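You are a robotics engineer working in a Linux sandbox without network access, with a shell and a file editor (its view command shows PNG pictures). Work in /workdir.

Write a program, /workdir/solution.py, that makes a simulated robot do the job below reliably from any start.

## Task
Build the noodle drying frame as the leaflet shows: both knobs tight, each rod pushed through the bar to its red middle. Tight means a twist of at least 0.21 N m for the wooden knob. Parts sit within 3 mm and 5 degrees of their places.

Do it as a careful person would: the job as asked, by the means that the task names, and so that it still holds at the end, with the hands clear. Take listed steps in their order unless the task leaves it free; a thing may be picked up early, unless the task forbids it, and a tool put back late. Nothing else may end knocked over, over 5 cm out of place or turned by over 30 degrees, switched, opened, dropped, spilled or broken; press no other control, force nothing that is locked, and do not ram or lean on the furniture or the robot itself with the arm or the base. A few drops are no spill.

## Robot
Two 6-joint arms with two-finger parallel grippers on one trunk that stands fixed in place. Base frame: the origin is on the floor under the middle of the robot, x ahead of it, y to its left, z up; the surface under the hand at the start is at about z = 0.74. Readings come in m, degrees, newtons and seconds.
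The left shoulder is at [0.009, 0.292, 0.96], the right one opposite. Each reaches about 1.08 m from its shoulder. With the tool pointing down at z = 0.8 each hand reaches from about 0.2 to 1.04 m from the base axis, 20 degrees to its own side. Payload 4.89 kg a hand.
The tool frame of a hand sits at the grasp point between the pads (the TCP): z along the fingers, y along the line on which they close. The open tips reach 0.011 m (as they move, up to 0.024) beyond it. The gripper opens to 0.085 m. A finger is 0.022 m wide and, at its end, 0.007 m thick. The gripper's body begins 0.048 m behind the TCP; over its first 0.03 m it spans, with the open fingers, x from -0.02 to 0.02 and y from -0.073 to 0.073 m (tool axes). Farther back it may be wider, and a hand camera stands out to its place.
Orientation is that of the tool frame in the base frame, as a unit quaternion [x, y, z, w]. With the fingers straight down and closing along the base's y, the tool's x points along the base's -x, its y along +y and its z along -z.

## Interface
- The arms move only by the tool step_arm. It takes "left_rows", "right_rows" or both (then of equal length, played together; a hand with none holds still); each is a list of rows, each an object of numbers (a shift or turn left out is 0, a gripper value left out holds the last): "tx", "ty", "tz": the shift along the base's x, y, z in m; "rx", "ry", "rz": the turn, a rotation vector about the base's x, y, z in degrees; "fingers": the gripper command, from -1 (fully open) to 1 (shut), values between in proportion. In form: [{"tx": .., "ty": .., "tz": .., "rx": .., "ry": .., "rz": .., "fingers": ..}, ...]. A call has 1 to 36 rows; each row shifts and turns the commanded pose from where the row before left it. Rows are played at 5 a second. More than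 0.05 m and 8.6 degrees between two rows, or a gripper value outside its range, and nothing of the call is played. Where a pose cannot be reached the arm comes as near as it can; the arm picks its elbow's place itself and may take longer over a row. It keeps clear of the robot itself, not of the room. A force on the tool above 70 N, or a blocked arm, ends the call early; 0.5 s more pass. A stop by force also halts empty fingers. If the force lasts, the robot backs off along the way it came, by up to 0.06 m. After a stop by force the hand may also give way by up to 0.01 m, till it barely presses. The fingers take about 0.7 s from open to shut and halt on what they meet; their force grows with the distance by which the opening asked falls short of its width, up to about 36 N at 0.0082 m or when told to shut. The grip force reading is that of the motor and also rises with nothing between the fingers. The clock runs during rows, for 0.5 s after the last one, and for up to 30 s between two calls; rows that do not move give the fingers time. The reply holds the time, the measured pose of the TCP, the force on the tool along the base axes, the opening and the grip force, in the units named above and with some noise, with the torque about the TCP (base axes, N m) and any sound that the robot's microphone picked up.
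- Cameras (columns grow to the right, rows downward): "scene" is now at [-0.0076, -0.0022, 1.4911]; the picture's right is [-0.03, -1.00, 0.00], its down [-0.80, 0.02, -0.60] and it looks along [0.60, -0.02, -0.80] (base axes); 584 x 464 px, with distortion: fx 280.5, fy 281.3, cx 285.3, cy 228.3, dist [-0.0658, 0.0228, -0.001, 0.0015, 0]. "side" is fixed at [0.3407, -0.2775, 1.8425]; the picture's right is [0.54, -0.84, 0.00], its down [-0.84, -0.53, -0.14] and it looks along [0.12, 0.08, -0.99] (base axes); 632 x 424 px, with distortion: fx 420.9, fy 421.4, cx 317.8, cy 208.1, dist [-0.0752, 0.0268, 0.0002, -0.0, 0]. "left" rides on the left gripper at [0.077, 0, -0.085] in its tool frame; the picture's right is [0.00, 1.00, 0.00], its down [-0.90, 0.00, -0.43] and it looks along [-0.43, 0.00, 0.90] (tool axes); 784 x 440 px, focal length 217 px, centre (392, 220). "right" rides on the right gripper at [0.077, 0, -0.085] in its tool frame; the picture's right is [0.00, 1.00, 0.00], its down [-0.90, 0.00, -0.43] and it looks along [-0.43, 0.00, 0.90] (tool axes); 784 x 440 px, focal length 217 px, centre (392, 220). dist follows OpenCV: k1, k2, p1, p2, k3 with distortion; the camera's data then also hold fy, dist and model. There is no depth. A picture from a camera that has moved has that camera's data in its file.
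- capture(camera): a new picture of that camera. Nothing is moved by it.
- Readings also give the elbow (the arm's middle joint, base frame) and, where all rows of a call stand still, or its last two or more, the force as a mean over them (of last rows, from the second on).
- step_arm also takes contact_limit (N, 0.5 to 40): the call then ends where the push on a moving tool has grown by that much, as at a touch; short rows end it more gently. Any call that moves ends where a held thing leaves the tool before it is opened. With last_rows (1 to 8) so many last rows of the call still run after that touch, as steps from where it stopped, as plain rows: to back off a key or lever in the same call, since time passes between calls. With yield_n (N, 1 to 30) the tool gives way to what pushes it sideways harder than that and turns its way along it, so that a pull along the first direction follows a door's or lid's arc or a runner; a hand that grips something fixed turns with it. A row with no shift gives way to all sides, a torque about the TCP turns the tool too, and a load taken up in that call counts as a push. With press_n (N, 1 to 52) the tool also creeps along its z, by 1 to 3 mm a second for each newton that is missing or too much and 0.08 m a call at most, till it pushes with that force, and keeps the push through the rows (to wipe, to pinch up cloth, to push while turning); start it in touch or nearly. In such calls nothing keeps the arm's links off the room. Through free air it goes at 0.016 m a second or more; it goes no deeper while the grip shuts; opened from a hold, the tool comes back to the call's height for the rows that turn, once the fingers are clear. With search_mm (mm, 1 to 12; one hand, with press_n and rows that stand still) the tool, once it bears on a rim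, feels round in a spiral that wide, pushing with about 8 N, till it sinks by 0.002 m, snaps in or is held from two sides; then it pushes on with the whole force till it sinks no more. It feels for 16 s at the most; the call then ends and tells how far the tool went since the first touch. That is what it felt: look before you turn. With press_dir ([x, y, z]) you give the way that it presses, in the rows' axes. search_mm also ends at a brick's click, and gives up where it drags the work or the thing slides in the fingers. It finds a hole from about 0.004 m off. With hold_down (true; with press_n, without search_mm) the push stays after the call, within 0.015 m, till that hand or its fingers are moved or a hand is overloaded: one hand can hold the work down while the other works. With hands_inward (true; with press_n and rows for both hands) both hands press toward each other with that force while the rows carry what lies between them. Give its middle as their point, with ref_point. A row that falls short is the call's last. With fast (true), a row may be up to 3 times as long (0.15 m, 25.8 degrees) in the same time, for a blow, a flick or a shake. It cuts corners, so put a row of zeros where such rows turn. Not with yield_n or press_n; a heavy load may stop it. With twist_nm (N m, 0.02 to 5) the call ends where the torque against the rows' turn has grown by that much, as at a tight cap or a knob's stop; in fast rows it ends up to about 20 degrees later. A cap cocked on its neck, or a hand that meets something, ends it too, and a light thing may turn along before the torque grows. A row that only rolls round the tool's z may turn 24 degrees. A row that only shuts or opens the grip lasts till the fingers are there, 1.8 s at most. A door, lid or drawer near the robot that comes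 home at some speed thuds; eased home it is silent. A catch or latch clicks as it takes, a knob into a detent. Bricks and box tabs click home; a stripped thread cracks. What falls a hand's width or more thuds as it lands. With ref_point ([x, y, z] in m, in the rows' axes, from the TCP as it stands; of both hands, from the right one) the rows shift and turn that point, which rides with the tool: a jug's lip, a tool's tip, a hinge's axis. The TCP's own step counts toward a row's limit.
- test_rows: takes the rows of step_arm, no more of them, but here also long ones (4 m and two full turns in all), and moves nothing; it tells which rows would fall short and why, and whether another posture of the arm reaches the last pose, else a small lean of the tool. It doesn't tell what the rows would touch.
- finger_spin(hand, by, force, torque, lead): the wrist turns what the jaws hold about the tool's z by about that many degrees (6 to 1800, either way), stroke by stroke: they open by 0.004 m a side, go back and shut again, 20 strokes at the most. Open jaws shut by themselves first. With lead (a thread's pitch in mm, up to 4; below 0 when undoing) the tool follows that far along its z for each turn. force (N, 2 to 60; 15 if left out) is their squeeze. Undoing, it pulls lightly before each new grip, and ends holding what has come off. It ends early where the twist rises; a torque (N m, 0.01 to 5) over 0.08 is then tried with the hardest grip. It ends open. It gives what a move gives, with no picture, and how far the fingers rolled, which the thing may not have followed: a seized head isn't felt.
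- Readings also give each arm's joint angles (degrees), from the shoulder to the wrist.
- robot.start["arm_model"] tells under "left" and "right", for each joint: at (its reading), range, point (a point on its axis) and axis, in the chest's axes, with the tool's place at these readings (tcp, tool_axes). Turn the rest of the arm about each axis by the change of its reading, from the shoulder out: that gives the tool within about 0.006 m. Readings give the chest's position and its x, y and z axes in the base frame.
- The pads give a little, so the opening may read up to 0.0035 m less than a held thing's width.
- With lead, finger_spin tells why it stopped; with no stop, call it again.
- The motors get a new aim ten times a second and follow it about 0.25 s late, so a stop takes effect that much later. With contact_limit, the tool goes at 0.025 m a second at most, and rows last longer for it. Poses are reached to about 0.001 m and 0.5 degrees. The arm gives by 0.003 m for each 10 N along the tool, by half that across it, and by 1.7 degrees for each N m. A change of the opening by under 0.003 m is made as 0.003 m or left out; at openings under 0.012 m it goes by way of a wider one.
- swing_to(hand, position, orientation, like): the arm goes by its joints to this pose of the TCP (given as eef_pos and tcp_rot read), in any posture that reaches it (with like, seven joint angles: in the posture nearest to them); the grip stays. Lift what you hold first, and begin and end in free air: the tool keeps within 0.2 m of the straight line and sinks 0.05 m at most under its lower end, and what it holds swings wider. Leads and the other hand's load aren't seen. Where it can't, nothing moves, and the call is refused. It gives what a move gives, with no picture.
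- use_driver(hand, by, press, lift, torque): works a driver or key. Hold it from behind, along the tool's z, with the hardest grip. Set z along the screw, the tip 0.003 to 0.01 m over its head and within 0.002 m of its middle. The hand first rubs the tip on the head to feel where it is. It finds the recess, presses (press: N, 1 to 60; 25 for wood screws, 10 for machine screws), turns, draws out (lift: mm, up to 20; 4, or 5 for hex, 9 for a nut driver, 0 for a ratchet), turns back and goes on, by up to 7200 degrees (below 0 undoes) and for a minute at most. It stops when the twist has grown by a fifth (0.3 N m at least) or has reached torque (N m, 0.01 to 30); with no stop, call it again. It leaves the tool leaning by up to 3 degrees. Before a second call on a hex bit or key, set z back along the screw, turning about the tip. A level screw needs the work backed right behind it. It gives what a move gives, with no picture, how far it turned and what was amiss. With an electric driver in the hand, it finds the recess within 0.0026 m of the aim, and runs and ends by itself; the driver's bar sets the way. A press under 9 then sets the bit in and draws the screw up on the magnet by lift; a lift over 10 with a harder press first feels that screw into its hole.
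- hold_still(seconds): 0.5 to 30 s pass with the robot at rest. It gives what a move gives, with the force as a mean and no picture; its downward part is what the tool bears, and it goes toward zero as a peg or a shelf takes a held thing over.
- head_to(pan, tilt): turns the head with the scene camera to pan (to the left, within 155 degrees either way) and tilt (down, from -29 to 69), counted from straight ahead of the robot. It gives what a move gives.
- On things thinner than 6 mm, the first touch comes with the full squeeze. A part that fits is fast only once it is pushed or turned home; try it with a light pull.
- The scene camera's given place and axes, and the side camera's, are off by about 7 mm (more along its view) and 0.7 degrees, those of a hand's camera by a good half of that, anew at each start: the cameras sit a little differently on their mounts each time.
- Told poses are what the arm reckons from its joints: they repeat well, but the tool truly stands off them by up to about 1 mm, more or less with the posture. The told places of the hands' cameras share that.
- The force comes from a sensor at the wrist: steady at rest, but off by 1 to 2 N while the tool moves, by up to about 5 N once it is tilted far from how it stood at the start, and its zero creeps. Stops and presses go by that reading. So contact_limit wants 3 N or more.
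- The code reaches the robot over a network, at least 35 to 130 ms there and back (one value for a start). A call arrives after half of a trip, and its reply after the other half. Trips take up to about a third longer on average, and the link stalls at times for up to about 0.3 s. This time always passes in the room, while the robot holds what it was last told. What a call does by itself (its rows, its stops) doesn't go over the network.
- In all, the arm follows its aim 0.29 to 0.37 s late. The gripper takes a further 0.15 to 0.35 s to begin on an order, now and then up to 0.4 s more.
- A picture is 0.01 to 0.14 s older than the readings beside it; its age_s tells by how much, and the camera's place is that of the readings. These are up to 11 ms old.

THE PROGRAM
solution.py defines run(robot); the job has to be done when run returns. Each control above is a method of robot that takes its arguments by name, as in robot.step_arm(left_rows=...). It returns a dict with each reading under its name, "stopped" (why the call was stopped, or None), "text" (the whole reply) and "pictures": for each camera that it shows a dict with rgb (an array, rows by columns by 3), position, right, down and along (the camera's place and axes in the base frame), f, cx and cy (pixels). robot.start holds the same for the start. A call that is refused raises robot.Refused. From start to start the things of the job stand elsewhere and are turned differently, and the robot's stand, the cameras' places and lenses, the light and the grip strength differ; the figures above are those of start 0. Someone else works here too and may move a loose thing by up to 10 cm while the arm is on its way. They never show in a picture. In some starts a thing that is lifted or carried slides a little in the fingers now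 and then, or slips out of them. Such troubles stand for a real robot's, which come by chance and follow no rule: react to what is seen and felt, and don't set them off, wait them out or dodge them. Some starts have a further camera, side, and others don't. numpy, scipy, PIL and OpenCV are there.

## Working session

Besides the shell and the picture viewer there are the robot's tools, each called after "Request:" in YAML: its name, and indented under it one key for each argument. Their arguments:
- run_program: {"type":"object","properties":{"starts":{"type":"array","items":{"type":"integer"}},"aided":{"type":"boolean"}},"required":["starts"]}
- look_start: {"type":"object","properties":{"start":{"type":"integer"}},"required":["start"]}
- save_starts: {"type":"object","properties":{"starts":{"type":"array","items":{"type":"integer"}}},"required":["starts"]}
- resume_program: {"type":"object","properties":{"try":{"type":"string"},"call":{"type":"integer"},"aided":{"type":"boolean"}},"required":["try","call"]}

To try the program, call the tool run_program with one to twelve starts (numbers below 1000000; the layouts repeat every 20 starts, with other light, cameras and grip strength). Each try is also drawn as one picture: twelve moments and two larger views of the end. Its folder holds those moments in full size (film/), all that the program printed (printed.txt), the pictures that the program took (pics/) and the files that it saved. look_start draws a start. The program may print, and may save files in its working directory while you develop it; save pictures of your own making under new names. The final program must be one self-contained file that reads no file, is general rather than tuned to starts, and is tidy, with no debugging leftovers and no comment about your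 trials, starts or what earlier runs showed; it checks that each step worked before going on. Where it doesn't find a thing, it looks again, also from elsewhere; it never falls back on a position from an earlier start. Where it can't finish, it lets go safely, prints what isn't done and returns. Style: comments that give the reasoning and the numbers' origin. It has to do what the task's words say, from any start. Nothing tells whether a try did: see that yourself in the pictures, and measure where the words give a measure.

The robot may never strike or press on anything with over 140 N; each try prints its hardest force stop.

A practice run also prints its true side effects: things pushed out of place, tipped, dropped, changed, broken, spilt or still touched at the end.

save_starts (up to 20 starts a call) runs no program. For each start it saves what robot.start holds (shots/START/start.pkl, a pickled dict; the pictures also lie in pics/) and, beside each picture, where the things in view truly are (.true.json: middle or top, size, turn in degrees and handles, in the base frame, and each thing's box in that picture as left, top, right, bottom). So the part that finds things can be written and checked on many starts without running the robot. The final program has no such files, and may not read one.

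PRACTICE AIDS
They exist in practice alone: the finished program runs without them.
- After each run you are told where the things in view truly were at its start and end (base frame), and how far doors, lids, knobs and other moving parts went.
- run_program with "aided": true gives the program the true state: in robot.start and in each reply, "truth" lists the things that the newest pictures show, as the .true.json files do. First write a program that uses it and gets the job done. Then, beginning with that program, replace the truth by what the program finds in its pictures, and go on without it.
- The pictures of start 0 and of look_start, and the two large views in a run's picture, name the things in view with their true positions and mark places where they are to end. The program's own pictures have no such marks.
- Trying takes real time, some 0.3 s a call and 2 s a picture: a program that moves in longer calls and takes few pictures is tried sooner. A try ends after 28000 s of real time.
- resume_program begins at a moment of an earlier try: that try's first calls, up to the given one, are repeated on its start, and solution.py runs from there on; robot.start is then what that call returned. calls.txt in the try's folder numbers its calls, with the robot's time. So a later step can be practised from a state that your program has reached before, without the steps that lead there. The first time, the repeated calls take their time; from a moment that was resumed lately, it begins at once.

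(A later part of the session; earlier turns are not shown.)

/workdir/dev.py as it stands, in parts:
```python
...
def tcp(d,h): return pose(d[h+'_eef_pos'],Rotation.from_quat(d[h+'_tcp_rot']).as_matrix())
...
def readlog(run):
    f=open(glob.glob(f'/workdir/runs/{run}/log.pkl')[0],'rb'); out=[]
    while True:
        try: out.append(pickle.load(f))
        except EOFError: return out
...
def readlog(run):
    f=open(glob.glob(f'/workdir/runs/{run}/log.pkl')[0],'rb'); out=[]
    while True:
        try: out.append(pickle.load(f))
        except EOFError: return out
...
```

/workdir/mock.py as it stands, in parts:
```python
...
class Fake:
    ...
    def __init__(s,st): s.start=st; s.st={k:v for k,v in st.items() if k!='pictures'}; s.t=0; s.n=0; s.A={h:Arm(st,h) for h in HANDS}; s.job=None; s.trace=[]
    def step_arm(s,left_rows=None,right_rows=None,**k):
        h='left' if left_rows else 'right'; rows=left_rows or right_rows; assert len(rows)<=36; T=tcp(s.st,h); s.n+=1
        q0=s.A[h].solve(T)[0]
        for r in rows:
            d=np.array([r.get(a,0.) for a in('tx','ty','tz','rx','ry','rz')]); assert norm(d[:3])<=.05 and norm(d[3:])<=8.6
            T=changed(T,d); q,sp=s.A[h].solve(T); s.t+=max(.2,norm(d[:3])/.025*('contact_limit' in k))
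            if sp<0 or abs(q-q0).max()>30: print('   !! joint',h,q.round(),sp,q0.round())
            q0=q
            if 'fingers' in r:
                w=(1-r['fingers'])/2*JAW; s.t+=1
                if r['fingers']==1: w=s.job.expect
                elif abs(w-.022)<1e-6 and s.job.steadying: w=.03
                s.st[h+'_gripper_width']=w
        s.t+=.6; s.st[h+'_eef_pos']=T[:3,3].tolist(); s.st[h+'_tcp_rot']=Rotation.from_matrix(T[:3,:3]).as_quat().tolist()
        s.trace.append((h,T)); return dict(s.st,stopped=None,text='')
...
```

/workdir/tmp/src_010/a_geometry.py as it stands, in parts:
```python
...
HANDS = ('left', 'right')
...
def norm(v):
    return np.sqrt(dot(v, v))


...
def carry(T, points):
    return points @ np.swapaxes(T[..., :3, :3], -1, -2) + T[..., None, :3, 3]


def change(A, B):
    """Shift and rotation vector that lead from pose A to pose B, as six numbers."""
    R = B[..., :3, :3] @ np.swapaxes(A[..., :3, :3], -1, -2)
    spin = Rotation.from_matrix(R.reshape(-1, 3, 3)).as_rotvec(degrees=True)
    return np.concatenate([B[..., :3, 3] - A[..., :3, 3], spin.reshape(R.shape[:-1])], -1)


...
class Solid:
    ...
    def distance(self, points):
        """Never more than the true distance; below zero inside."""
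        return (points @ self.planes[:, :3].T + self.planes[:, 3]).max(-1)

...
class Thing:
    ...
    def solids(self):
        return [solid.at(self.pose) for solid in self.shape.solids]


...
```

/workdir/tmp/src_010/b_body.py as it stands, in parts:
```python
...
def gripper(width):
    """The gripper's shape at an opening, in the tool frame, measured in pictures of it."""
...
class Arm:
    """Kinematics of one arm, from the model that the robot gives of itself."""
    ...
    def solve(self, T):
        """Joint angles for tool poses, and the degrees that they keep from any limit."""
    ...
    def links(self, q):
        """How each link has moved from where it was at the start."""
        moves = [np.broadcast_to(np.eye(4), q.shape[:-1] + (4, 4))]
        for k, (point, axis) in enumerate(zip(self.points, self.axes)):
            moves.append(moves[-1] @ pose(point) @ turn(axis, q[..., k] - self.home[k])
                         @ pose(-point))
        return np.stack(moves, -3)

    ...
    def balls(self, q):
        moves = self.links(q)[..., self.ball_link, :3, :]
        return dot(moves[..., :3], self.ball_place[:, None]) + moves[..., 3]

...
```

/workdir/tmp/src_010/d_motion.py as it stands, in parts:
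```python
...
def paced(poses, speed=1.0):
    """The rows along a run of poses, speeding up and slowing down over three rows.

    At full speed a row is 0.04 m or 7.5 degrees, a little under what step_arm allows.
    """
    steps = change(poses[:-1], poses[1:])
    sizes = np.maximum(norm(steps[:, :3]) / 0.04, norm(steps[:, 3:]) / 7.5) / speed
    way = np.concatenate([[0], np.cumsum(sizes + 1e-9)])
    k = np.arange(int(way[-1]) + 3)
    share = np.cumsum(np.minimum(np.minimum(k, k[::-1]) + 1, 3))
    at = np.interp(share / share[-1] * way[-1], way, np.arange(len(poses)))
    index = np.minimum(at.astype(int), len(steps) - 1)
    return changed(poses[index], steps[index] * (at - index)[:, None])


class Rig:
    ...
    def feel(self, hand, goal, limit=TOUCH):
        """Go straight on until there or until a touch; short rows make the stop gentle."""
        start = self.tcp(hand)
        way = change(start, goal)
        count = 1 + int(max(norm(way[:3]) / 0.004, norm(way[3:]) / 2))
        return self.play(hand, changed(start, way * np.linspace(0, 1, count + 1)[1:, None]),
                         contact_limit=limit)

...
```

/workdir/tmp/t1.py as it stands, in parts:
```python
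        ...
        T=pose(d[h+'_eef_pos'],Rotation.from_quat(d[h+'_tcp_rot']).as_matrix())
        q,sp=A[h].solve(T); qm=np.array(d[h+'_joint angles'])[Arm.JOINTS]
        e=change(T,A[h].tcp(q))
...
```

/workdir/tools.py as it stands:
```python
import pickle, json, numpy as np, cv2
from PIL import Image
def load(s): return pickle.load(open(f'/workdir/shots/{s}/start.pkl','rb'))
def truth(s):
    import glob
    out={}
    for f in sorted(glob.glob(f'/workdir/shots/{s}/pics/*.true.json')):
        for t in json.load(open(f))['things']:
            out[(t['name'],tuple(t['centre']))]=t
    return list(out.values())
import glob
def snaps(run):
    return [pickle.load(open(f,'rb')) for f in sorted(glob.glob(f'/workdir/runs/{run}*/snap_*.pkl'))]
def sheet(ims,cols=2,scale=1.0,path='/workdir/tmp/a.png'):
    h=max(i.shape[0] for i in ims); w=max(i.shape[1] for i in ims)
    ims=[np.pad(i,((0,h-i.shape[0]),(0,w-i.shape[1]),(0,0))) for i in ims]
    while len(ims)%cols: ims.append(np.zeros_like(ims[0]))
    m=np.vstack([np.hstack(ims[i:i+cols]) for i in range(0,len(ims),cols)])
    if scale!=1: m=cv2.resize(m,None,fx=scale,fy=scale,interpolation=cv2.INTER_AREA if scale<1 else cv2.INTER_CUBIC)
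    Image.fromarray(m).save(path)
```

```bash
cd /workdir && cat > tmp/q2.py <<'E'
exec(open('/workdir/dev.py').read())
L=readlog('010_start105'); st=L[0][2]
A={h:Arm(st,h) for h in HANDS}
for n in (72,73,74):
    r=L[n][2]; T=tcp(r,'left'); q=A['left'].solve(T)[0]; a=A['left']; B=a.balls(q)
    print(n,q.round(1)); M=a.links(q)
    for k,(mv,p0,p1,rad) in enumerate(a.tubes): print('   ',k,carry(M[mv],np.array([p0,p1])).round(3).tolist(),rad)
    # distances between own links
    for i in range(1,6):
        for j in range(i+2,6):
            bi,bj=a.ball_link==i,a.ball_link==j
            d=norm(B[bi][:,None]-B[bj])-a.ball_radius[bi][:,None]-a.ball_radius[bj]; print('  links',i,j,d.min().round(3),end='')
    G=A['right'].solids(tcp(r,'right'),.085)
    print('\n  to other arm',min((s.distance(B)-a.ball_radius).min() for s in G).round(3),min(s.distance(carry(T,gripper(.044).points)).min() for s in G).round(3))
    P=carry(T,gripper(.044).points); print('  gripper to own',[ (norm(P[:,None]-B[a.ball_link==i])-a.ball_radius[a.ball_link==i]).min().round(3) for i in (1,2,3)])
print(A['left'].limits)
E
python3 tmp/q2.py; grep -l "robot's body\|would meet" runs/*/printed.txt runs/*/calls.txt
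```

```text
72 [ 12.8  17.8 157.4 225.  100.    8.2]
    0 [[0.06, 0.42, 0.96], [0.022, 0.252, 0.96]] 0.07
    1 [[0.03, 0.285, 0.96], [0.154, 0.25, 1.365]] 0.06
    2 [[0.145, 0.21, 1.365], [0.191, 0.412, 1.365]] 0.065
    3 [[0.185, 0.385, 1.365], [0.217, 0.377, 0.974]] 0.05
    4 [[0.226, 0.414, 0.974], [0.189, 0.253, 0.974]] 0.046
    5 [[0.167, 0.258, 0.948], [0.252, 0.239, 1.051]] 0.046
    6 [[0.225, 0.239, 1.073], [0.329, 0.239, 0.987]] 0.046
  links 1 3 0.044  links 1 4 0.025  links 1 5 0.114  links 2 4 0.032  links 2 5 0.051  links 3 5 0.008
  to other arm 0.109 0.047
  gripper to own [np.float64(0.196), np.float64(0.204), np.float64(0.067)]
73 [ 14.1  10.1 159.7 219.5 101.    9.1]
    0 [[0.06, 0.42, 0.96], [0.018, 0.253, 0.96]] 0.07
    1 [[0.026, 0.286, 0.96], [0.097, 0.261, 1.379]] 0.06
    2 [[0.087, 0.221, 1.379], [0.138, 0.422, 1.379]] 0.065
    3 [[0.131, 0.395, 1.379], [0.198, 0.378, 0.993]] 0.05
    4 [[0.207, 0.415, 0.993], [0.167, 0.255, 0.993]] 0.046
    5 [[0.145, 0.261, 0.966], [0.23, 0.239, 1.069]] 0.046
    6 [[0.203, 0.239, 1.091], [0.307, 0.24, 1.006]] 0.046
  links 1 3 0.028  links 1 4 0.005  links 1 5 0.109  links 2 4 0.013  links 2 5 0.051  links 3 5 0.008
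  to other arm 0.133 0.065
  gripper to own [np.float64(0.174), np.float64(0.185), np.float64(0.067)]
74 [ 15.1   9.3 159.5 217.8 101.7   9.3]
    0 [[0.06, 0.42, 0.96], [0.015, 0.254, 0.96]] 0.07
    1 [[0.024, 0.287, 0.96], [0.088, 0.262, 1.38]] 0.06
    2 [[0.078, 0.222, 1.38], [0.132, 0.422, 1.38]] 0.065
    3 [[0.124, 0.395, 1.38], [0.198, 0.375, 0.995]] 0.05
    4 [[0.208, 0.412, 0.995], [0.165, 0.253, 0.995]] 0.046
    5 [[0.142, 0.259, 0.969], [0.228, 0.236, 1.071]] 0.046
    6 [[0.201, 0.236, 1.093], [0.305, 0.236, 1.006]] 0.046
  links 1 3 0.029  links 1 4 0.006  links 1 5 0.111  links 2 4 0.013  links 2 5 0.054  links 3 5 0.008
  to other arm 0.134 0.065
  gripper to own [np.float64(0.174), np.float64(0.184), np.float64(0.066)]
[[-170.  170.]
 [ -95.  112.]
 [   2.  164.]
 [ -66.  273.]
 [-170.  170.]
 [-175.  175.]]
runs/007_start0/printed.txt
runs/010_start105/printed.txt
```

```bash
cd /workdir && cat > tmp/q.py <<'E'
exec(open('/workdir/dev.py').read())
rows=[]
for run in ('010_start108','010_start111','010_start102'):
    L=readlog(run); st=dict(L[0][2])
    for name,k,r in L[1:]:
        if name=='step_arm' and 'contact_limit' in k and not r['stopped']:
            h='left' if 'left_rows' in k else 'right'; R=k[h+'_rows']
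            d=sum(np.array([x.get(a,0.) for a in('tx','ty','tz','rx','ry','rz')]) for x in R)
            if norm(d[:3])<.004:
                m=change(tcp(st,h),tcp(r,h)); rows.append((d,m))
                if run=='010_start108': print(r['n'],h[0],(d*[1e3,1e3,1e3,1,1,1]).round(2),(m*[1e3,1e3,1e3,1,1,1]).round(2),(np.array(r[h+'_joint angles'])-st[h+'_joint angles']).round(1))
        st.update(r)
D,M=map(np.array,zip(*rows)); print(len(D),(D*M).sum(0)/(D*D).sum(0),(M-D).std(0),D.std(0))
E
python3 tmp/q.py | cut -c1-200
```

```text
39 l [ 0.25 -0.61  0.42  0.28  0.17 -0.2 ] [ 0.  -1.1  0.4  0.   0.   0. ] [ 0.   0.   0.  -0.2 -0.2  0.   0. ]
66 l [ 0.41  0.07  0.22 -0.34  0.47 -0.38] [ 0.1   0.1  -0.2  -0.48  0.57 -0.54] [-0.6 -0.5  0.   0.3 -0.4 -1.3 -0.1]
94 r [-0.68 -0.27 -0.1   0.19 -0.51  0.16] [-1.1   0.    0.7   0.   -0.48  0.49] [ 0.2 -0.3  0.   0.4  0.5  0.3 -0.3]
97 r [ 0.57 -0.38 -0.8   0.34  0.04 -0.28] [ 0.9  -0.1  -1.1   0.49  0.   -0.49] [-0.3 -0.1  0.   0.3  0.5 -0.4  0.2]
100 r [-0.3  -0.3   0.35 -0.17  0.03  0.34] [-0.9  -1.1   0.4   0.08 -0.08  0.49] [ 0.  -0.2  0.   0.2  0.   0.  -0.5]
103 r [ 0.73  0.99 -0.11 -0.17  0.12 -0.41] [ 1.1   1.1  -0.6  -0.08  0.08 -0.49] [ 0.   0.2  0.  -0.2  0.   0.   0.5]
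171 l [-0.2   0.07 -0.76  0.92  0.36 -0.  ] [-0.3  -0.3  -0.8   1.17  0.41  0.  ] [ 0.2  0.6  0.  -1.1 -1.5  0.5  0.2]
173 l [ 0.4   0.47 -1.06 -0.31 -0.28 -0.  ] [ 0.5  0.6 -0.9  0.   0.   0. ] [-0.1  0.   0.   0.1  0.1  0.  -0.1]
259 l [-1.56 -0.53 -0.79 -0.49 -0.13 -0.  ] [-2.   -0.8  -0.8  -0.61  0.12 -0.  ] [-0.1 -0.3  0.   0.4  0.3 -0.5  0. ]
270 l [-0.82 -0.03  0.2   0.08 -0.47  0.  ] [ 0.    0.    0.1  -0.04 -0.57  0.  ] [ 0.1 -0.2  0.   0.3  0.6  0.1  0. ]
272 l [-0.72 -0.63 -0.6   0.89 -0.4   0.  ] [-0.6  -0.2  -0.5   0.88 -0.52  0.  ] [0.6 0.  0.  0.1 0.4 0.9 0.5]
306 r [ 2.76  0.29  0.55  0.11 -0.18 -0.19] [ 2.9   0.4   0.7   0.01  0.   -0.47] [-0.2  0.3  0.  -0.5 -0.4  0.1  0.4]
329 r [ 0.25 -0.45 -0.82 -0.   -0.05  0.21] [ 0.1  -1.2  -1.    0.11 -0.    0.01] [-0.1 -0.1  0.   0.3  0.2 -0.1 -0.1]
332 r [ 0.3   0.66  0.22 -0.   -0.04  0.17] [ 0.7   1.2   0.   -0.17  0.    0.56] [ 0.   0.2  0.  -0.1  0.   0.  -0.5]
335 r [-0.47 -0.53  0.15  0.   -0.08 -0.32] [-1.3  -0.9   0.    0.04 -0.46 -0.46] [ 0.2 -0.2  0.   0.2  0.3  0.5  0.7]
347 r [ 3.85 -0.74 -0.42 -0.02 -0.34  0.39] [ 4.1  -0.3  -0.1  -0.17 -0.34  0.56] [-0.2  0.2  0.   0.   0.6  0.3 -0.7]
379 r [ 3.98  0.02  0.35 -0.12 -0.29  0.24] [ 3.8  -0.3  -0.1  -0.05  0.    0.46] [-0.3  0.3  0.  -0.2  0.2 -0.2 -0.9]
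402 r [-0.32 -0.04 -0.27  0.    0.34  0.31] [ 0.1  -0.1   0.   -0.04  0.58  0.46] [-0.3  0.   0.  -0.1 -0.3 -0.5 -0.7]
437 r [-0.28 -0.24  0.51  0.   -0.18 -0.33] [-0.1   0.    0.    0.05 -0.46 -0.57] [0.3 0.  0.  0.1 0.4 0.5 0.7]
449 r [ 3.68  0.03  0.32 -0.01  0.05  0.28] [ 2.9  -0.4  -0.1  -0.04  0.    0.46] [-0.3  0.2  0.  -0.2  0.1 -0.1 -0.7]
472 r [-0.03 -0.24  0.52 -0.   -0.24  0.29] [-0.1   0.1   1.   -0.   -0.34  0.57] [ 0.1 -0.1  0.   0.   0.1  0.2 -0.3]
475 r [-0.04 -0.23 -0.53  0.    0.27 -0.26] [ 0.1  -0.1  -1.1   0.    0.57 -0.57] [-0.2  0.2  0.  -0.1 -0.3 -0.4  0.2]
478 r [-0.04 -0.26  0.71 -0.   -0.27  0.29] [-0.2   0.    1.1  -0.   -0.57  0.57] [ 0.2 -0.2  0.   0.1  0.2  0.4 -0.2]
481 r [-0.07 -0.33 -0.46  0.    0.28 -0.26] [ 0.1  -0.4  -0.2   0.    0.46 -0.46] [-0.3  0.   0.  -0.1 -0.3 -0.3  0.1]
50 [0.9566 1.1578 1.156  1.0923 1.1255 1.3611] [0.0004 0.0004 0.0003 0.1371 0.1841 0.1981] [0.0015 0.0004 0.0007 0.2838 0.3128 0.2358]
```

```bash
cd /workdir && ls -la . src tmp | head -120 && wc -l src/*
```

```text
.:
total 184
drwxr-xr-x  8 agent agent   4096 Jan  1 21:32 .
drwxr-xr-x 22 root  root    4096 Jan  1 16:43 ..
-rw-r--r--  1 agent agent    224 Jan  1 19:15 build.py
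-rw-r--r--  1 agent agent   1643 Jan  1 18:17 col.py
-rw-r--r--  1 agent agent   4978 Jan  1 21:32 dev.py
-rw-r--r--  1 agent agent   1406 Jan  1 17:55 kin0.py
-rw-r--r--  1 agent agent   2988 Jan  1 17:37 lib0.py
-rw-r--r--  1 agent agent   2635 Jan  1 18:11 m2.py
-rw-r--r--  1 agent agent   3743 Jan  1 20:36 mock.py
-rwxr-xr-x  1 agent agent    312 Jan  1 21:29 odd.sh
-rw-r--r--  1 agent agent   2890 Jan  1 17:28 ortho0.py
drwxr-xr-x  2 agent agent   4096 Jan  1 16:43 pics
-rwxr-xr-x  1 agent agent    228 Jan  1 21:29 pr.sh
drwxr-xr-x 20 agent agent   4096 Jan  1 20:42 runs
drwxr-xr-x 22 agent agent   4096 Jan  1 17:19 shots
-rw-r--r--  1 agent agent 101779 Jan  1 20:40 solution.py
drwxr-xr-x  2 agent agent   4096 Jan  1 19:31 src
drwxr-xr-x  3 agent agent   4096 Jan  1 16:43 start0
-rw-r--r--  1 agent agent    209 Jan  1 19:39 sub.py
drwxr-xr-x  4 agent agent   4096 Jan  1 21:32 tmp
-rw-r--r--  1 agent agent    993 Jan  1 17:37 tools.py

src:
total 112
drwxr-xr-x 2 agent agent  4096 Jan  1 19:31 .
drwxr-xr-x 8 agent agent  4096 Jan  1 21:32 ..
-rw-r--r-- 1 agent agent 13678 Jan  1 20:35 a_geometry.py
-rw-r--r-- 1 agent agent  7517 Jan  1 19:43 b_body.py
-rw-r--r-- 1 agent agent 20456 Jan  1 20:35 c_vision.py
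-rw-r--r-- 1 agent agent 12565 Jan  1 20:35 d_motion.py
-rw-r--r-- 1 agent agent 12158 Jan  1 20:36 e_scene.py
-rw-r--r-- 1 agent agent 11501 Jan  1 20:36 f_plan.py
-rw-r--r-- 1 agent agent 18099 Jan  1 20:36 g_job.py

tmp:
total 11724
drwxr-xr-x 4 agent agent    4096 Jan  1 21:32 .
drwxr-xr-x 8 agent agent    4096 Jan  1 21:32 ..
-rw-r--r-- 1 agent agent 1848337 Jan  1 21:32 a.png
-rw-r--r-- 1 agent agent   23149 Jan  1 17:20 all.txt
-rw-r--r-- 1 agent agent  794504 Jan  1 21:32 b.png
-rw-r--r-- 1 agent agent    5601 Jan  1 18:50 cal0.pkl
-rw-r--r-- 1 agent agent    5584 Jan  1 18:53 cal0b.pkl
-rw-r--r-- 1 agent agent    5963 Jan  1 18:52 cal7.pkl
-rw-r--r-- 1 agent agent    5963 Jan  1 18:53 cal7b.pkl
-rw-r--r-- 1 agent agent    5826 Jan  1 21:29 dev_job.py
-rw-r--r-- 1 agent agent     525 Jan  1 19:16 dev_survey.py
-rw-r--r-- 1 agent agent    7202 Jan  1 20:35 e1.py
-rw-r--r-- 1 agent agent    3032 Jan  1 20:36 e2.py
-rw-r--r-- 1 agent agent 4139834 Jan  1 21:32 ims.pkl
-rw-r--r-- 1 agent agent     744 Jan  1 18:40 l.py
-rw-r--r-- 1 agent agent     552 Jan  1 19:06 l2.py
-rw-r--r-- 1 agent agent 4998283 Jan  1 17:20 m.png
-rw-r--r-- 1 agent agent     541 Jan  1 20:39 m1.txt
-rw-r--r-- 1 agent agent     598 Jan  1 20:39 m2.txt
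-rw-r--r-- 1 agent agent   21131 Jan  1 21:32 mon.txt
-rw-r--r-- 1 agent agent     745 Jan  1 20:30 null.py
-rw-r--r-- 1 agent agent     807 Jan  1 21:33 q.py
-rw-r--r-- 1 agent agent    1029 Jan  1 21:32 q2.py
-rw-r--r-- 1 agent agent     558 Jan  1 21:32 show.py
drwxr-xr-x 2 agent agent    4096 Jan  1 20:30 src_009
drwxr-xr-x 2 agent agent    4096 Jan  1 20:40 src_010
-rw-r--r-- 1 agent agent     806 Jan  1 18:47 t1.py
-rw-r--r-- 1 agent agent     289 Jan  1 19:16 t10.py
-rw-r--r-- 1 agent agent     568 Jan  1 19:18 t11.py
-rw-r--r-- 1 agent agent    1170 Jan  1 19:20 t12.py
-rw-r--r-- 1 agent agent     405 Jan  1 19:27 t13.py
-rw-r--r-- 1 agent agent     475 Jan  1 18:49 t2.py
-rw-r--r-- 1 agent agent    1031 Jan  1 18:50 t3.py
-rw-r--r-- 1 agent agent    1041 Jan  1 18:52 t4.py
-rw-r--r-- 1 agent agent    1403 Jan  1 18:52 t5.py
-rw-r--r-- 1 agent agent    2179 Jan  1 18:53 t6.py
-rw-r--r-- 1 agent agent    4575 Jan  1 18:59 t7.py
-rw-r--r-- 1 agent agent    1070 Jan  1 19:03 t8.py
-rw-r--r-- 1 agent agent     609 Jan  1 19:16 t9.py
  314 src/a_geometry.py
  139 src/b_body.py
  366 src/c_vision.py
  247 src/d_motion.py
  225 src/e_scene.py
  223 src/f_plan.py
  415 src/g_job.py
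 1929 total
```

```bash
cd /workdir && cat src/a_geometry.py src/b_body.py
```

```text
"""Build the noodle drying frame: two posts, the bar, two knobs, then six rods.

The parts are found by fitting their known shapes to edges in the pictures, which also
calibrates the cameras. Every fit is made the same way: one hand holds the part just short of
its place, both hand cameras look, and the hand corrects until part and place line up.
Lengths are in metres, angles in degrees, poses are 4 x 4 matrices in the robot's base frame.
"""
import copy
import functools
import itertools
from collections import namedtuple

import cv2
import numpy as np
from scipy.sparse.csgraph import dijkstra
from scipy.spatial import ConvexHull
from scipy.spatial.transform import Rotation

X, Y, Z = np.eye(3)
HANDS = ('left', 'right')
OTHER = {'left': 'right', 'right': 'left'}
RNG = np.random.default_rng(1)


# --------------------------------------------------------------------------------- geometry

def dot(a, b):
    return np.einsum('...i,...i', a, b)


def norm(v):
    return np.sqrt(dot(v, v))


def unit(v):
    return v / np.maximum(norm(v), 1e-12)[..., None]


def pose(place=(0, 0, 0), axes=np.eye(3)):
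    """A pose from its origin and axes; stacks of either give a stack of poses."""
    place, axes = np.asarray(place, float), np.asarray(axes, float)
    T = np.zeros(np.broadcast_shapes(place.shape[:-1], axes.shape[:-2]) + (4, 4))
    T[..., :3, :3], T[..., :3, 3], T[..., 3, 3] = axes, place, 1
    return T


def turn(axis, degrees=1.0):
    """The turn by the rotation vector axis * degrees."""
    vector = np.radians(np.asarray(degrees, float)[..., None] * axis)
    axes = Rotation.from_rotvec(vector.reshape(-1, 3)).as_matrix()
    return pose(axes=axes.reshape(vector.shape + (3,)))


def inv(T):
    back = np.swapaxes(T[..., :3, :3], -1, -2)
    return pose(-(back @ T[..., :3, 3:])[..., 0], back)


def carry(T, points):
    return points @ np.swapaxes(T[..., :3, :3], -1, -2) + T[..., None, :3, 3]


def change(A, B):
    """Shift and rotation vector that lead from pose A to pose B, as six numbers."""
    R = B[..., :3, :3] @ np.swapaxes(A[..., :3, :3], -1, -2)
    spin = Rotation.from_matrix(R.reshape(-1, 3, 3)).as_rotvec(degrees=True)
    return np.concatenate([B[..., :3, 3] - A[..., :3, 3], spin.reshape(R.shape[:-1])], -1)


def changed(T, step):
    """The reverse of change: T shifted, and turned about its own origin."""
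    return pose(T[..., :3, 3] + step[..., :3], (turn(step[..., 3:]) @ T)[..., :3, :3])


def shifted(T, by):
    return pose(by) @ T


def aim(z, y):
    """Axes with the given z, and y as near to the given one as can be."""
    z = unit(np.asarray(z, float))
    x = unit(np.cross(y, z))
    return np.stack([x, np.cross(z, x), np.broadcast_to(z, x.shape)], -1)


def angle(u, v, axis=None):
    """Angle from u to v; signed if it is taken about an axis."""
    across = np.cross(u, v)
    return np.degrees(np.arctan2(norm(across) if axis is None else dot(across, axis), dot(u, v)))


def box(xs, ys, zs):
    """Corners of a box; a single number stands for the range from minus to plus that."""
    return np.array(list(itertools.product(*[(-r, r) if np.isscalar(r) else r
                                             for r in (xs, ys, zs)])), float)


def ring(radius, z, sides=16):
    a = (np.arange(sides) + 0.5) * 2 * np.pi / sides
    radius = radius * 2 / (1 + np.cos(np.pi / sides))     # as wide on average as the circle
    return np.column_stack([radius * np.cos(a), radius * np.sin(a), np.full(sides, z)])


def lathe(*profile, sides=16):
    """Corners of a turned piece from its (radius, z) profile."""
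    return np.vstack([ring(r, z, sides) for r, z in profile])


class Solid:
    """A convex body, held as its corners and as planes n . p + d <= 0."""

    def __init__(self, corners, planes=None):
        self.corners = corners
        self.planes = planes if planes is not None else \
            np.unique(ConvexHull(corners).equations.round(6), axis=0)
        self.low, self.high = corners.min(0), corners.max(0)

    def at(self, T):
        return Solid(carry(T, self.corners), self.planes @ inv(T))

    def grown(self, by):
        return Solid(box(*np.column_stack([self.low - by, self.high + by])),
                     self.planes - [0, 0, 0, by])

    def distance(self, points):
        """Never more than the true distance; below zero inside."""
        return (points @ self.planes[:, :3].T + self.planes[:, 3]).max(-1)

    def hides(self, eye, points, grow=0.0):
        """Which lines from the eye to the points pass through the body."""
        start = self.planes[:, :3] @ eye + self.planes[:, 3] - grow
        end = points @ self.planes[:, :3].T + self.planes[:, 3] - grow
        cut = start / np.where(np.abs(start - end) < 1e-12, 1e-12, start - end)
        enter = np.where(start > 0, np.where(end > 0, 2, cut), 0).max(-1)
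        leave = np.where((start <= 0) & (end > 0), cut, 1).min(-1)
        return (enter < leave) & (start.max() > 0)


class Shape:
    """Convex pieces and marks on them, with samples along all their edges.

    A sample knows the normals of the two faces that meet in it. From any viewpoint that tells
    whether it lies on the outline, on a visible crease, or is not to be seen.
    """

    def __init__(self, pieces, marks=(), step=0.005):
        self.solids = [Solid(corners) for corners in pieces]
        edges = []
        for corners in pieces:
            hull = ConvexHull(corners)
            normals = hull.equations[:, :3]
            for i, neighbours in enumerate(hull.neighbors):
                for j in neighbours:
                    if i < j and normals[i] @ normals[j] < 0.9999:
                        a, b = corners[np.intersect1d(hull.simplices[i], hull.simplices[j])]
                        edges.append((a, b, normals[i], normals[j], step))
        for loop, normal in marks:
            for a, b in zip(loop, np.roll(loop, 1, 0)):
                n = unit((a + b) * [1, 1, 0]) if normal is None else normal
                edges.append((a, b, n, n, step / 2))
        samples = []
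        for a, b, n1, n2, pitch in edges:
            count = max(1, round(norm(b - a) / pitch))
            samples += [(a + (b - a) * (k + 0.5) / count, unit(b - a), n1, n2)
                        for k in range(count)]
        self.points, self.along, self.n1, self.n2 = np.moveaxis(np.array(samples), 1, 0)
        bend = dot(self.n1, self.n2)
        self.mark = bend > 0.99999
        self.sharp = bend < 0.4         # a gentler bend stands for a round surface or a chamfer
        self.corners = np.vstack(pieces)

    def facing(self, eye, stride=1):
        """How far the eye stands in front of each sample's two faces."""
        return [eye @ n[::stride].T - dot(self.points, n)[::stride] for n in (self.n1, self.n2)]

    def seen(self, eye, stride=1):
        """(samples on the outline, all samples that show as an edge) for an eye."""
        f1, f2 = self.facing(eye, stride)
        outline = f1 * f2 < 0
        return outline, outline | ((self.sharp | self.mark)[::stride] & (f1 > 0) & (f2 > 0))


# ---------------------------------------------------------------------------------- the kit
# Sizes as measured on the parts. The posts, the bar, the knobs and the rods have their origin
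# in their middle and z along their length.

TABLE_Z = 0.74              # the task's figure; the pictures refine it
BOARD_THICK = 0.014
BOARD_ON_BASE = pose([0.045, 0, -0.020])        # where to begin fitting the board
POST_Y = 0.14               # mortises and pin holes, from the middle
ROD_YS = (0.10, 0.06, 0.02, -0.02, -0.06, -0.10)    # the leaflet's order: left three first
POST_OVER_BASE = 0.117      # middle to middle, as assembled
BAR_OVER_BASE = 0.217
KNOB_OVER_BAR = 0.0295
ROD_HALF, BAR_HALF = 0.11, 0.015


def bore(radius, normal, depth, z):
    """The rim of a hole in a side of the bar."""
    return carry(pose(normal * depth + z * Z, aim(normal, Z)), ring(radius, 0, 12)), normal


def mortise(y):
    return box(0.0084, (y - 0.0124, y + 0.0124), (0.013,))[[0, 1, 3, 2]], Z


SHAPES = {
    'base': Shape([np.vstack([box(0.065, 0.17, (-0.0097, 0.013)), box(0.061, 0.166, (-0.013,))])],
                  [mortise(POST_Y), mortise(-POST_Y)]),
    # The board carries the two rails of the rods' rack.
    'board': Shape([box(0.1595, 0.4195, (-0.007, 0.0066))] +
                   [box((x - 0.005, x + 0.005), (-0.409, -0.203), (0.006, 0.0227))
                    for x in (-0.075, 0.075)], step=0.012),
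    'leaflet': Shape([np.vstack([box(0.094, 0.21, (-0.1325,)), box((0.056,), 0.21, (0.1325,))])],
                     step=0.012),
    # Body, tenon, pin and threaded stud.
    'post': Shape([np.vstack([box(0.012, 0.0145, (-0.1038, 0.0857)),
                              box(0.0105, 0.016, (-0.1038, 0.0857))]),
                   np.vstack([box(0.008, 0.012, (-0.119, -0.1037)), box(0.006, 0.01, (-0.121,))]),
                   lathe((0.007, 0.0856), (0.007, 0.1087), (0.0057, 0.112)),
                   lathe((0.0025, 0.1119), (0.0025, 0.121), sides=12)], step=0.004),
    # The rods pass along the bar's x, the pins along its y.
    'bar': Shape([box(BAR_HALF, 0.014, 0.17)],
                 [bore(0.0053, s * X, BAR_HALF, z) for s in (1, -1) for z in ROD_YS] +
                 [bore(0.0073, s * Y, 0.014, z) for s in (1, -1) for z in (POST_Y, -POST_Y)]),
    # Neck and head.
    'knob': Shape([lathe((0.0106, -0.0155), (0.0106, -0.0065), sides=24),
                   lathe((0.0106, -0.0066), (0.0158, -0.0015), (0.0158, 0.0113), (0.0112, 0.0155),
                         sides=24)], [(ring(0.0034, -0.0155, 8), -Z)], step=0.002),
    'rod': Shape([lathe((0.0033, -ROD_HALF), (0.005, -0.107), (0.005, 0.107), (0.0033, ROD_HALF))],
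                 [(ring(0.005, z), None) for z in (BAR_HALF, -BAR_HALF)], step=0.006),
}
LYING = [turn(Y, 90), turn(Y, 90) @ turn(Z, 90)]
# How a thing can rest on a level top. On its side a knob leans on its narrower neck.
RESTS = {'base': [pose()], 'leaflet': [pose()], 'post': LYING, 'bar': LYING, 'rod': LYING[:1],
         'knob': [pose(), turn(Y, 180), turn(Y, 70)]}


class Thing:
    """Something with a pose that the pictures can correct; pose is None while it is unknown."""

    def __init__(self, kind=None, T=None):
        self.kind, self.shape = kind, SHAPES.get(kind)
        self.pose = self.last = T
        self.anchor = None if kind else T       # where it should be, if anything tells that
        self.site = None                        # its place in the frame, once it is there
        self.hand = None                        # the hand that holds it,
        self.gripped = self.in_hand = None      # its pose in that hand at first, and now
        self.missed = False                     # it has to be looked for
        self.match = self.shown = 0

    @property
    def proof(self):
        """Edge samples that the pictures bear out, less half of those that they do not."""
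        return self.shown * (1.5 * self.match - 0.5)

    def lose(self):
        self.last, self.missed = self.pose, True
        self.pose = self.anchor = self.site = self.hand = None

    def solids(self):
        return [solid.at(self.pose) for solid in self.shape.solids]


def solids_of(things):
    return [solid for thing in things if thing.pose is not None for solid in thing.solids()]


class Ground:
    """A height map of the table and of what lies low on it."""
    CELL = 0.003

    def __init__(self, table_z, things):
        self.table_z = table_z
        xs, ys = np.arange(0, 1.3, self.CELL), np.arange(-1, 1, self.CELL)
        self.grid = np.stack(np.meshgrid(xs, ys, indexing='ij'), -1)
        self.top = np.full(self.grid.shape[:2], table_z)
        for solid in solids_of(things):
            if solid.high[2] < table_z + 0.07:
                (i0, j0), (i1, j1) = self.cell(solid.low), self.cell(solid.high)
                top = self.top[i0:i1 + 1, j0:j1 + 1]
                np.maximum(top, solid.high[2] * self.under(solid, self.grid[i0:i1 + 1, j0:j1 + 1]),
                           out=top)

    @staticmethod
    def under(solid, places):
        outline = ConvexHull(solid.corners[:, :2]).equations
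        return (places @ outline[:, :2].T + outline[:, 2]).max(-1) < 0

    def cell(self, points):
        index = np.rint((points[..., :2] - self.grid[0, 0]) / self.CELL).astype(int)
        return np.clip(index, 0, np.array(self.top.shape) - 1)

    def height(self, points):
        index = self.cell(points)
        return self.top[index[..., 0], index[..., 1]]

    def settle(self, shape, poses):
        """Poses let down onto the map; a long part slopes if one end comes to lie higher."""
        slopes, length = np.zeros(1), unit(poses[:, :3, 2] * [1, 1, 0])
        if shape in (SHAPES['post'], SHAPES['bar'], SHAPES['rod']):
            slopes = np.array([0, 2, -2, 4, -4, 6, -6, 9, -9, 13, -13.0])
            level = np.cross(Z, length) * np.degrees(np.arcsin(poses[:, 2, 2:3].clip(-1, 1)))
            poses = changed(poses, np.hstack([0 * level, level]))
        probes = np.vstack([shape.points[::1 + len(shape.points) // 40],
                            shape.corners[::1 + len(shape.corners) // 12]])
        arms = carry(poses, probes) - poses[:, None, :3, 3]
        need = self.height(arms + poses[:, None, :3, 3]) - arms[..., 2]
        out = dot(arms, length[:, None])
        heights = np.stack([(need - out * np.sin(np.radians(s))).max(1) for s in slopes], 1)
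        best = (heights + 2e-5 * np.abs(slopes)).argmin(1)
        rise = (heights[np.arange(len(poses)), best] - poses[:, 2, 3])[:, None] * Z
        return changed(poses, np.hstack([rise, np.cross(length, Z) * slopes[best, None]]))


# ------------------------------------------------------------------------- the robot's body

JAW = 0.085
# The hand camera in the tool frame, from the task.
CAMERA = pose([0.077, 0, -0.085], np.column_stack([Y, unit(np.array([-0.9025, 0, -0.4307])),
                                                   unit(np.array([-0.4307, 0, 0.9025]))]))


def tip_reach(width):
    """How far the fingertips stand beyond the TCP; they swing on links 57 mm long."""
    return 0.011 - 0.0432 + np.sqrt(0.05715 ** 2 - (width / 2 - 0.0051) ** 2)


def link(half_x, half_wide, a, b):
    """A finger's link between two (y, z) points."""
    a, b = np.array([0, *a]), np.array([0, *b])
    return carry(pose(a, aim(b - a, X)), box(half_wide, half_x, (-half_wide / 2,
                                                                 norm(b - a) + half_wide / 2)))


GRIPPERS = {}


def gripper(width):
    """The gripper's shape at an opening, in the tool frame, measured in pictures of it."""
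    key = round(width * 1000)
    if key not in GRIPPERS:
        y, tip = key / 2000, tip_reach(key / 1000)
        elbow = (np.interp(key, [0, 30, 85], [0.055, 0.059, 0.062]),
                 np.interp(key, [0, 30, 85], [-0.063, -0.068, -0.085]))
        finger = [np.vstack([box(0.011, (y, y + 0.0075), (tip,)),
                             box(0.011, (y, y + 0.014), (tip - 0.012, tip - 0.040))]),
                  box(0.014, (y + 0.002, y + 0.032), (tip - 0.056, tip - 0.040)),
                  link(0.0195, 0.006, (0.013, -0.078), (y + 0.0076, tip - 0.046)),
                  link(0.014, 0.007, (y + 0.0255, tip - 0.049), elbow),
                  link(0.014, 0.007, (0.03, -0.087), elbow)]
        body = [np.vstack([box(0.02, 0.036, (-0.105, -0.054)), box(0.008, 0.02, (-0.048,))]),
                lathe((0.039, -0.145), (0.039, -0.100), sides=12),
                carry(CAMERA, box(0.013, 0.013, (-0.027, -0.002))),
                box((0.03, 0.085), 0.012, (-0.125, -0.105)),
                box((-0.06, -0.03), 0.018, (-0.12, -0.085))]
        GRIPPERS[key] = Shape(finger + [c * [1, -1, 1] for c in finger] + body, step=0.006)
    return GRIPPERS[key]


class Arm:
    """Kinematics of one arm, from the model that the robot gives of itself."""
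    JOINTS = [0, 1, 3, 4, 5, 6]         # the third reading is not a joint

    def __init__(self, start, hand):
        model = start['arm_model'][hand]
        chest = pose(start['chest position'], np.array(start['chest axes']).T)
        self.home, self.limits, points, axes = (
            np.array(model[key], float)[self.JOINTS] for key in ('at', 'range', 'point', 'axis'))
        self.points, self.axes = carry(chest, points), unit(axes @ chest[:3, :3].T)
        tool = np.array(model['tool_axes'])
        self.tool = chest @ pose(model['tcp'], aim(tool[2], tool[1]))
        foot, shoulder, elbow, wrist, knuckle, flange = self.points
        side, z = self.axes[1], self.tool[:3, 2]
        # The last two axes cross in the wrist's centre.
        self.back = (self.tool[:3, 3] - knuckle) @ z
        centre = self.tool[:3, 3] - self.back * z
        self.offset = (centre - foot) @ side
        self.lengths = [norm(np.cross(b - a, side))
                        for a, b in ((foot, elbow), (elbow, wrist), (wrist, centre))]
        self.senses = np.sign([1, 1, self.axes[2] @ side, self.axes[3] @ side,
                               self.axes[4] @ np.cross(z, side), self.axes[5] @ z])
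        self.zero = self.home - self.bends(self.tool)[0]
        # The tubes and joint housings: (joints that move it, from, to, radius).
        out = side * ((shoulder - foot) @ side)
        self.tubes = [(1, foot, shoulder + 0.25 * out, 0.07), (2, shoulder, elbow + out, 0.06),
                      (2, elbow + 1.3 * out, elbow - 0.2 * out, 0.065), (3, elbow, wrist, 0.05),
                      (3, wrist + 0.3 * (wrist - knuckle), knuckle, 0.046),
                      (4, knuckle + 0.35 * (knuckle - centre), centre, 0.046),
                      (5, centre - 0.035 * z, flange, 0.046)]
        balls = [(moved, point, radius) for moved, a, b, radius in self.tubes
                 for point in np.linspace(a, b, 2 + int(norm(b - a) / 0.035))]
        self.ball_link, self.ball_place, self.ball_radius = map(np.array, zip(*balls))
        self.prisms = [(moved, Solid(carry(pose(a, aim(b - a, [1, 1, 1])),
                                           lathe((r, -r / 2), (r, norm(b - a) + r / 2), sides=8))))
                       for moved, a, b, r in self.tubes]

    def bends(self, T):
        """The joint angles but for their zeros, elbow up, and whether the pose is in reach."""
        z, (upper, fore, short) = T[..., :3, 2], self.lengths
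        centre = T[..., :3, 3] - self.back * z - self.points[0]
        out = np.hypot(centre[..., 0], centre[..., 1])
        heading = (np.arctan2(centre[..., 1], centre[..., 0])
                   - np.arcsin(np.clip(self.offset / out, -1, 1)))
        ahead = np.stack([np.cos(heading), np.sin(heading), 0 * heading], -1)
        side = np.cross(Z, ahead)
        across = unit(np.cross(z, side))
        wrist = centre - short * across
        r, h = dot(wrist, ahead), wrist[..., 2]
        span = np.hypot(r, h)
        cosine = (upper ** 2 + span ** 2 - fore ** 2) / (2 * upper * span)
        rise = np.arctan2(h, r) + np.arccos(np.clip(cosine, -1, 1))
        elbow = upper * (np.cos(rise)[..., None] * ahead + np.sin(rise)[..., None] * Z)
        forearm = (r[..., None] * ahead + h[..., None] * Z) - elbow
        bends = np.stack([angle(X, ahead, self.axes[0]), angle(Z, elbow, side),
                          angle(elbow, forearm, side), angle(forearm, across, side),
                          angle(side, z, -across) * -1, angle(across, T[..., :3, 0], z)], -1)
        return bends * self.senses, (np.abs(cosine) < 1) & (out > abs(self.offset) + 0.05)

    def solve(self, T):
        """Joint angles for tool poses, and the degrees that they keep from any limit."""
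        bends, reached = self.bends(T)
        middle = self.limits.mean(1)
        q = (bends + self.zero - middle + 180) % 360 - 180 + middle
        spare = np.minimum(q - self.limits[:, 0], self.limits[:, 1] - q)
        # With the wrist straight, or the elbow, a small move takes a large swing of the joints.
        spare[..., 4] = 65 - np.abs(q[..., 4] - 90)
        spare[..., 2] = np.minimum(spare[..., 2], q[..., 2] - 20)
        return q, np.where(reached, spare.min(-1), -90)

    def links(self, q):
        """How each link has moved from where it was at the start."""
        moves = [np.broadcast_to(np.eye(4), q.shape[:-1] + (4, 4))]
        for k, (point, axis) in enumerate(zip(self.points, self.axes)):
            moves.append(moves[-1] @ pose(point) @ turn(axis, q[..., k] - self.home[k])
                         @ pose(-point))
        return np.stack(moves, -3)

    def tcp(self, q):
        return self.links(q)[..., 6, :, :] @ self.tool

    def balls(self, q):
        moves = self.links(q)[..., self.ball_link, :3, :]
        return dot(moves[..., :3], self.ball_place[:, None]) + moves[..., 3]

    def solids(self, T, width):
        moves = self.links(self.solve(T)[0])
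        return ([solid.at(T) for solid in gripper(width).solids] +
                [solid.at(moves[moved]) for moved, solid in self.prisms])

    def guard(self, T, width):
        """The arm as the other one has to see it: the robot keeps a gap between the two."""
        return [solid.grown(0.01) for solid in self.solids(T, width)]
```

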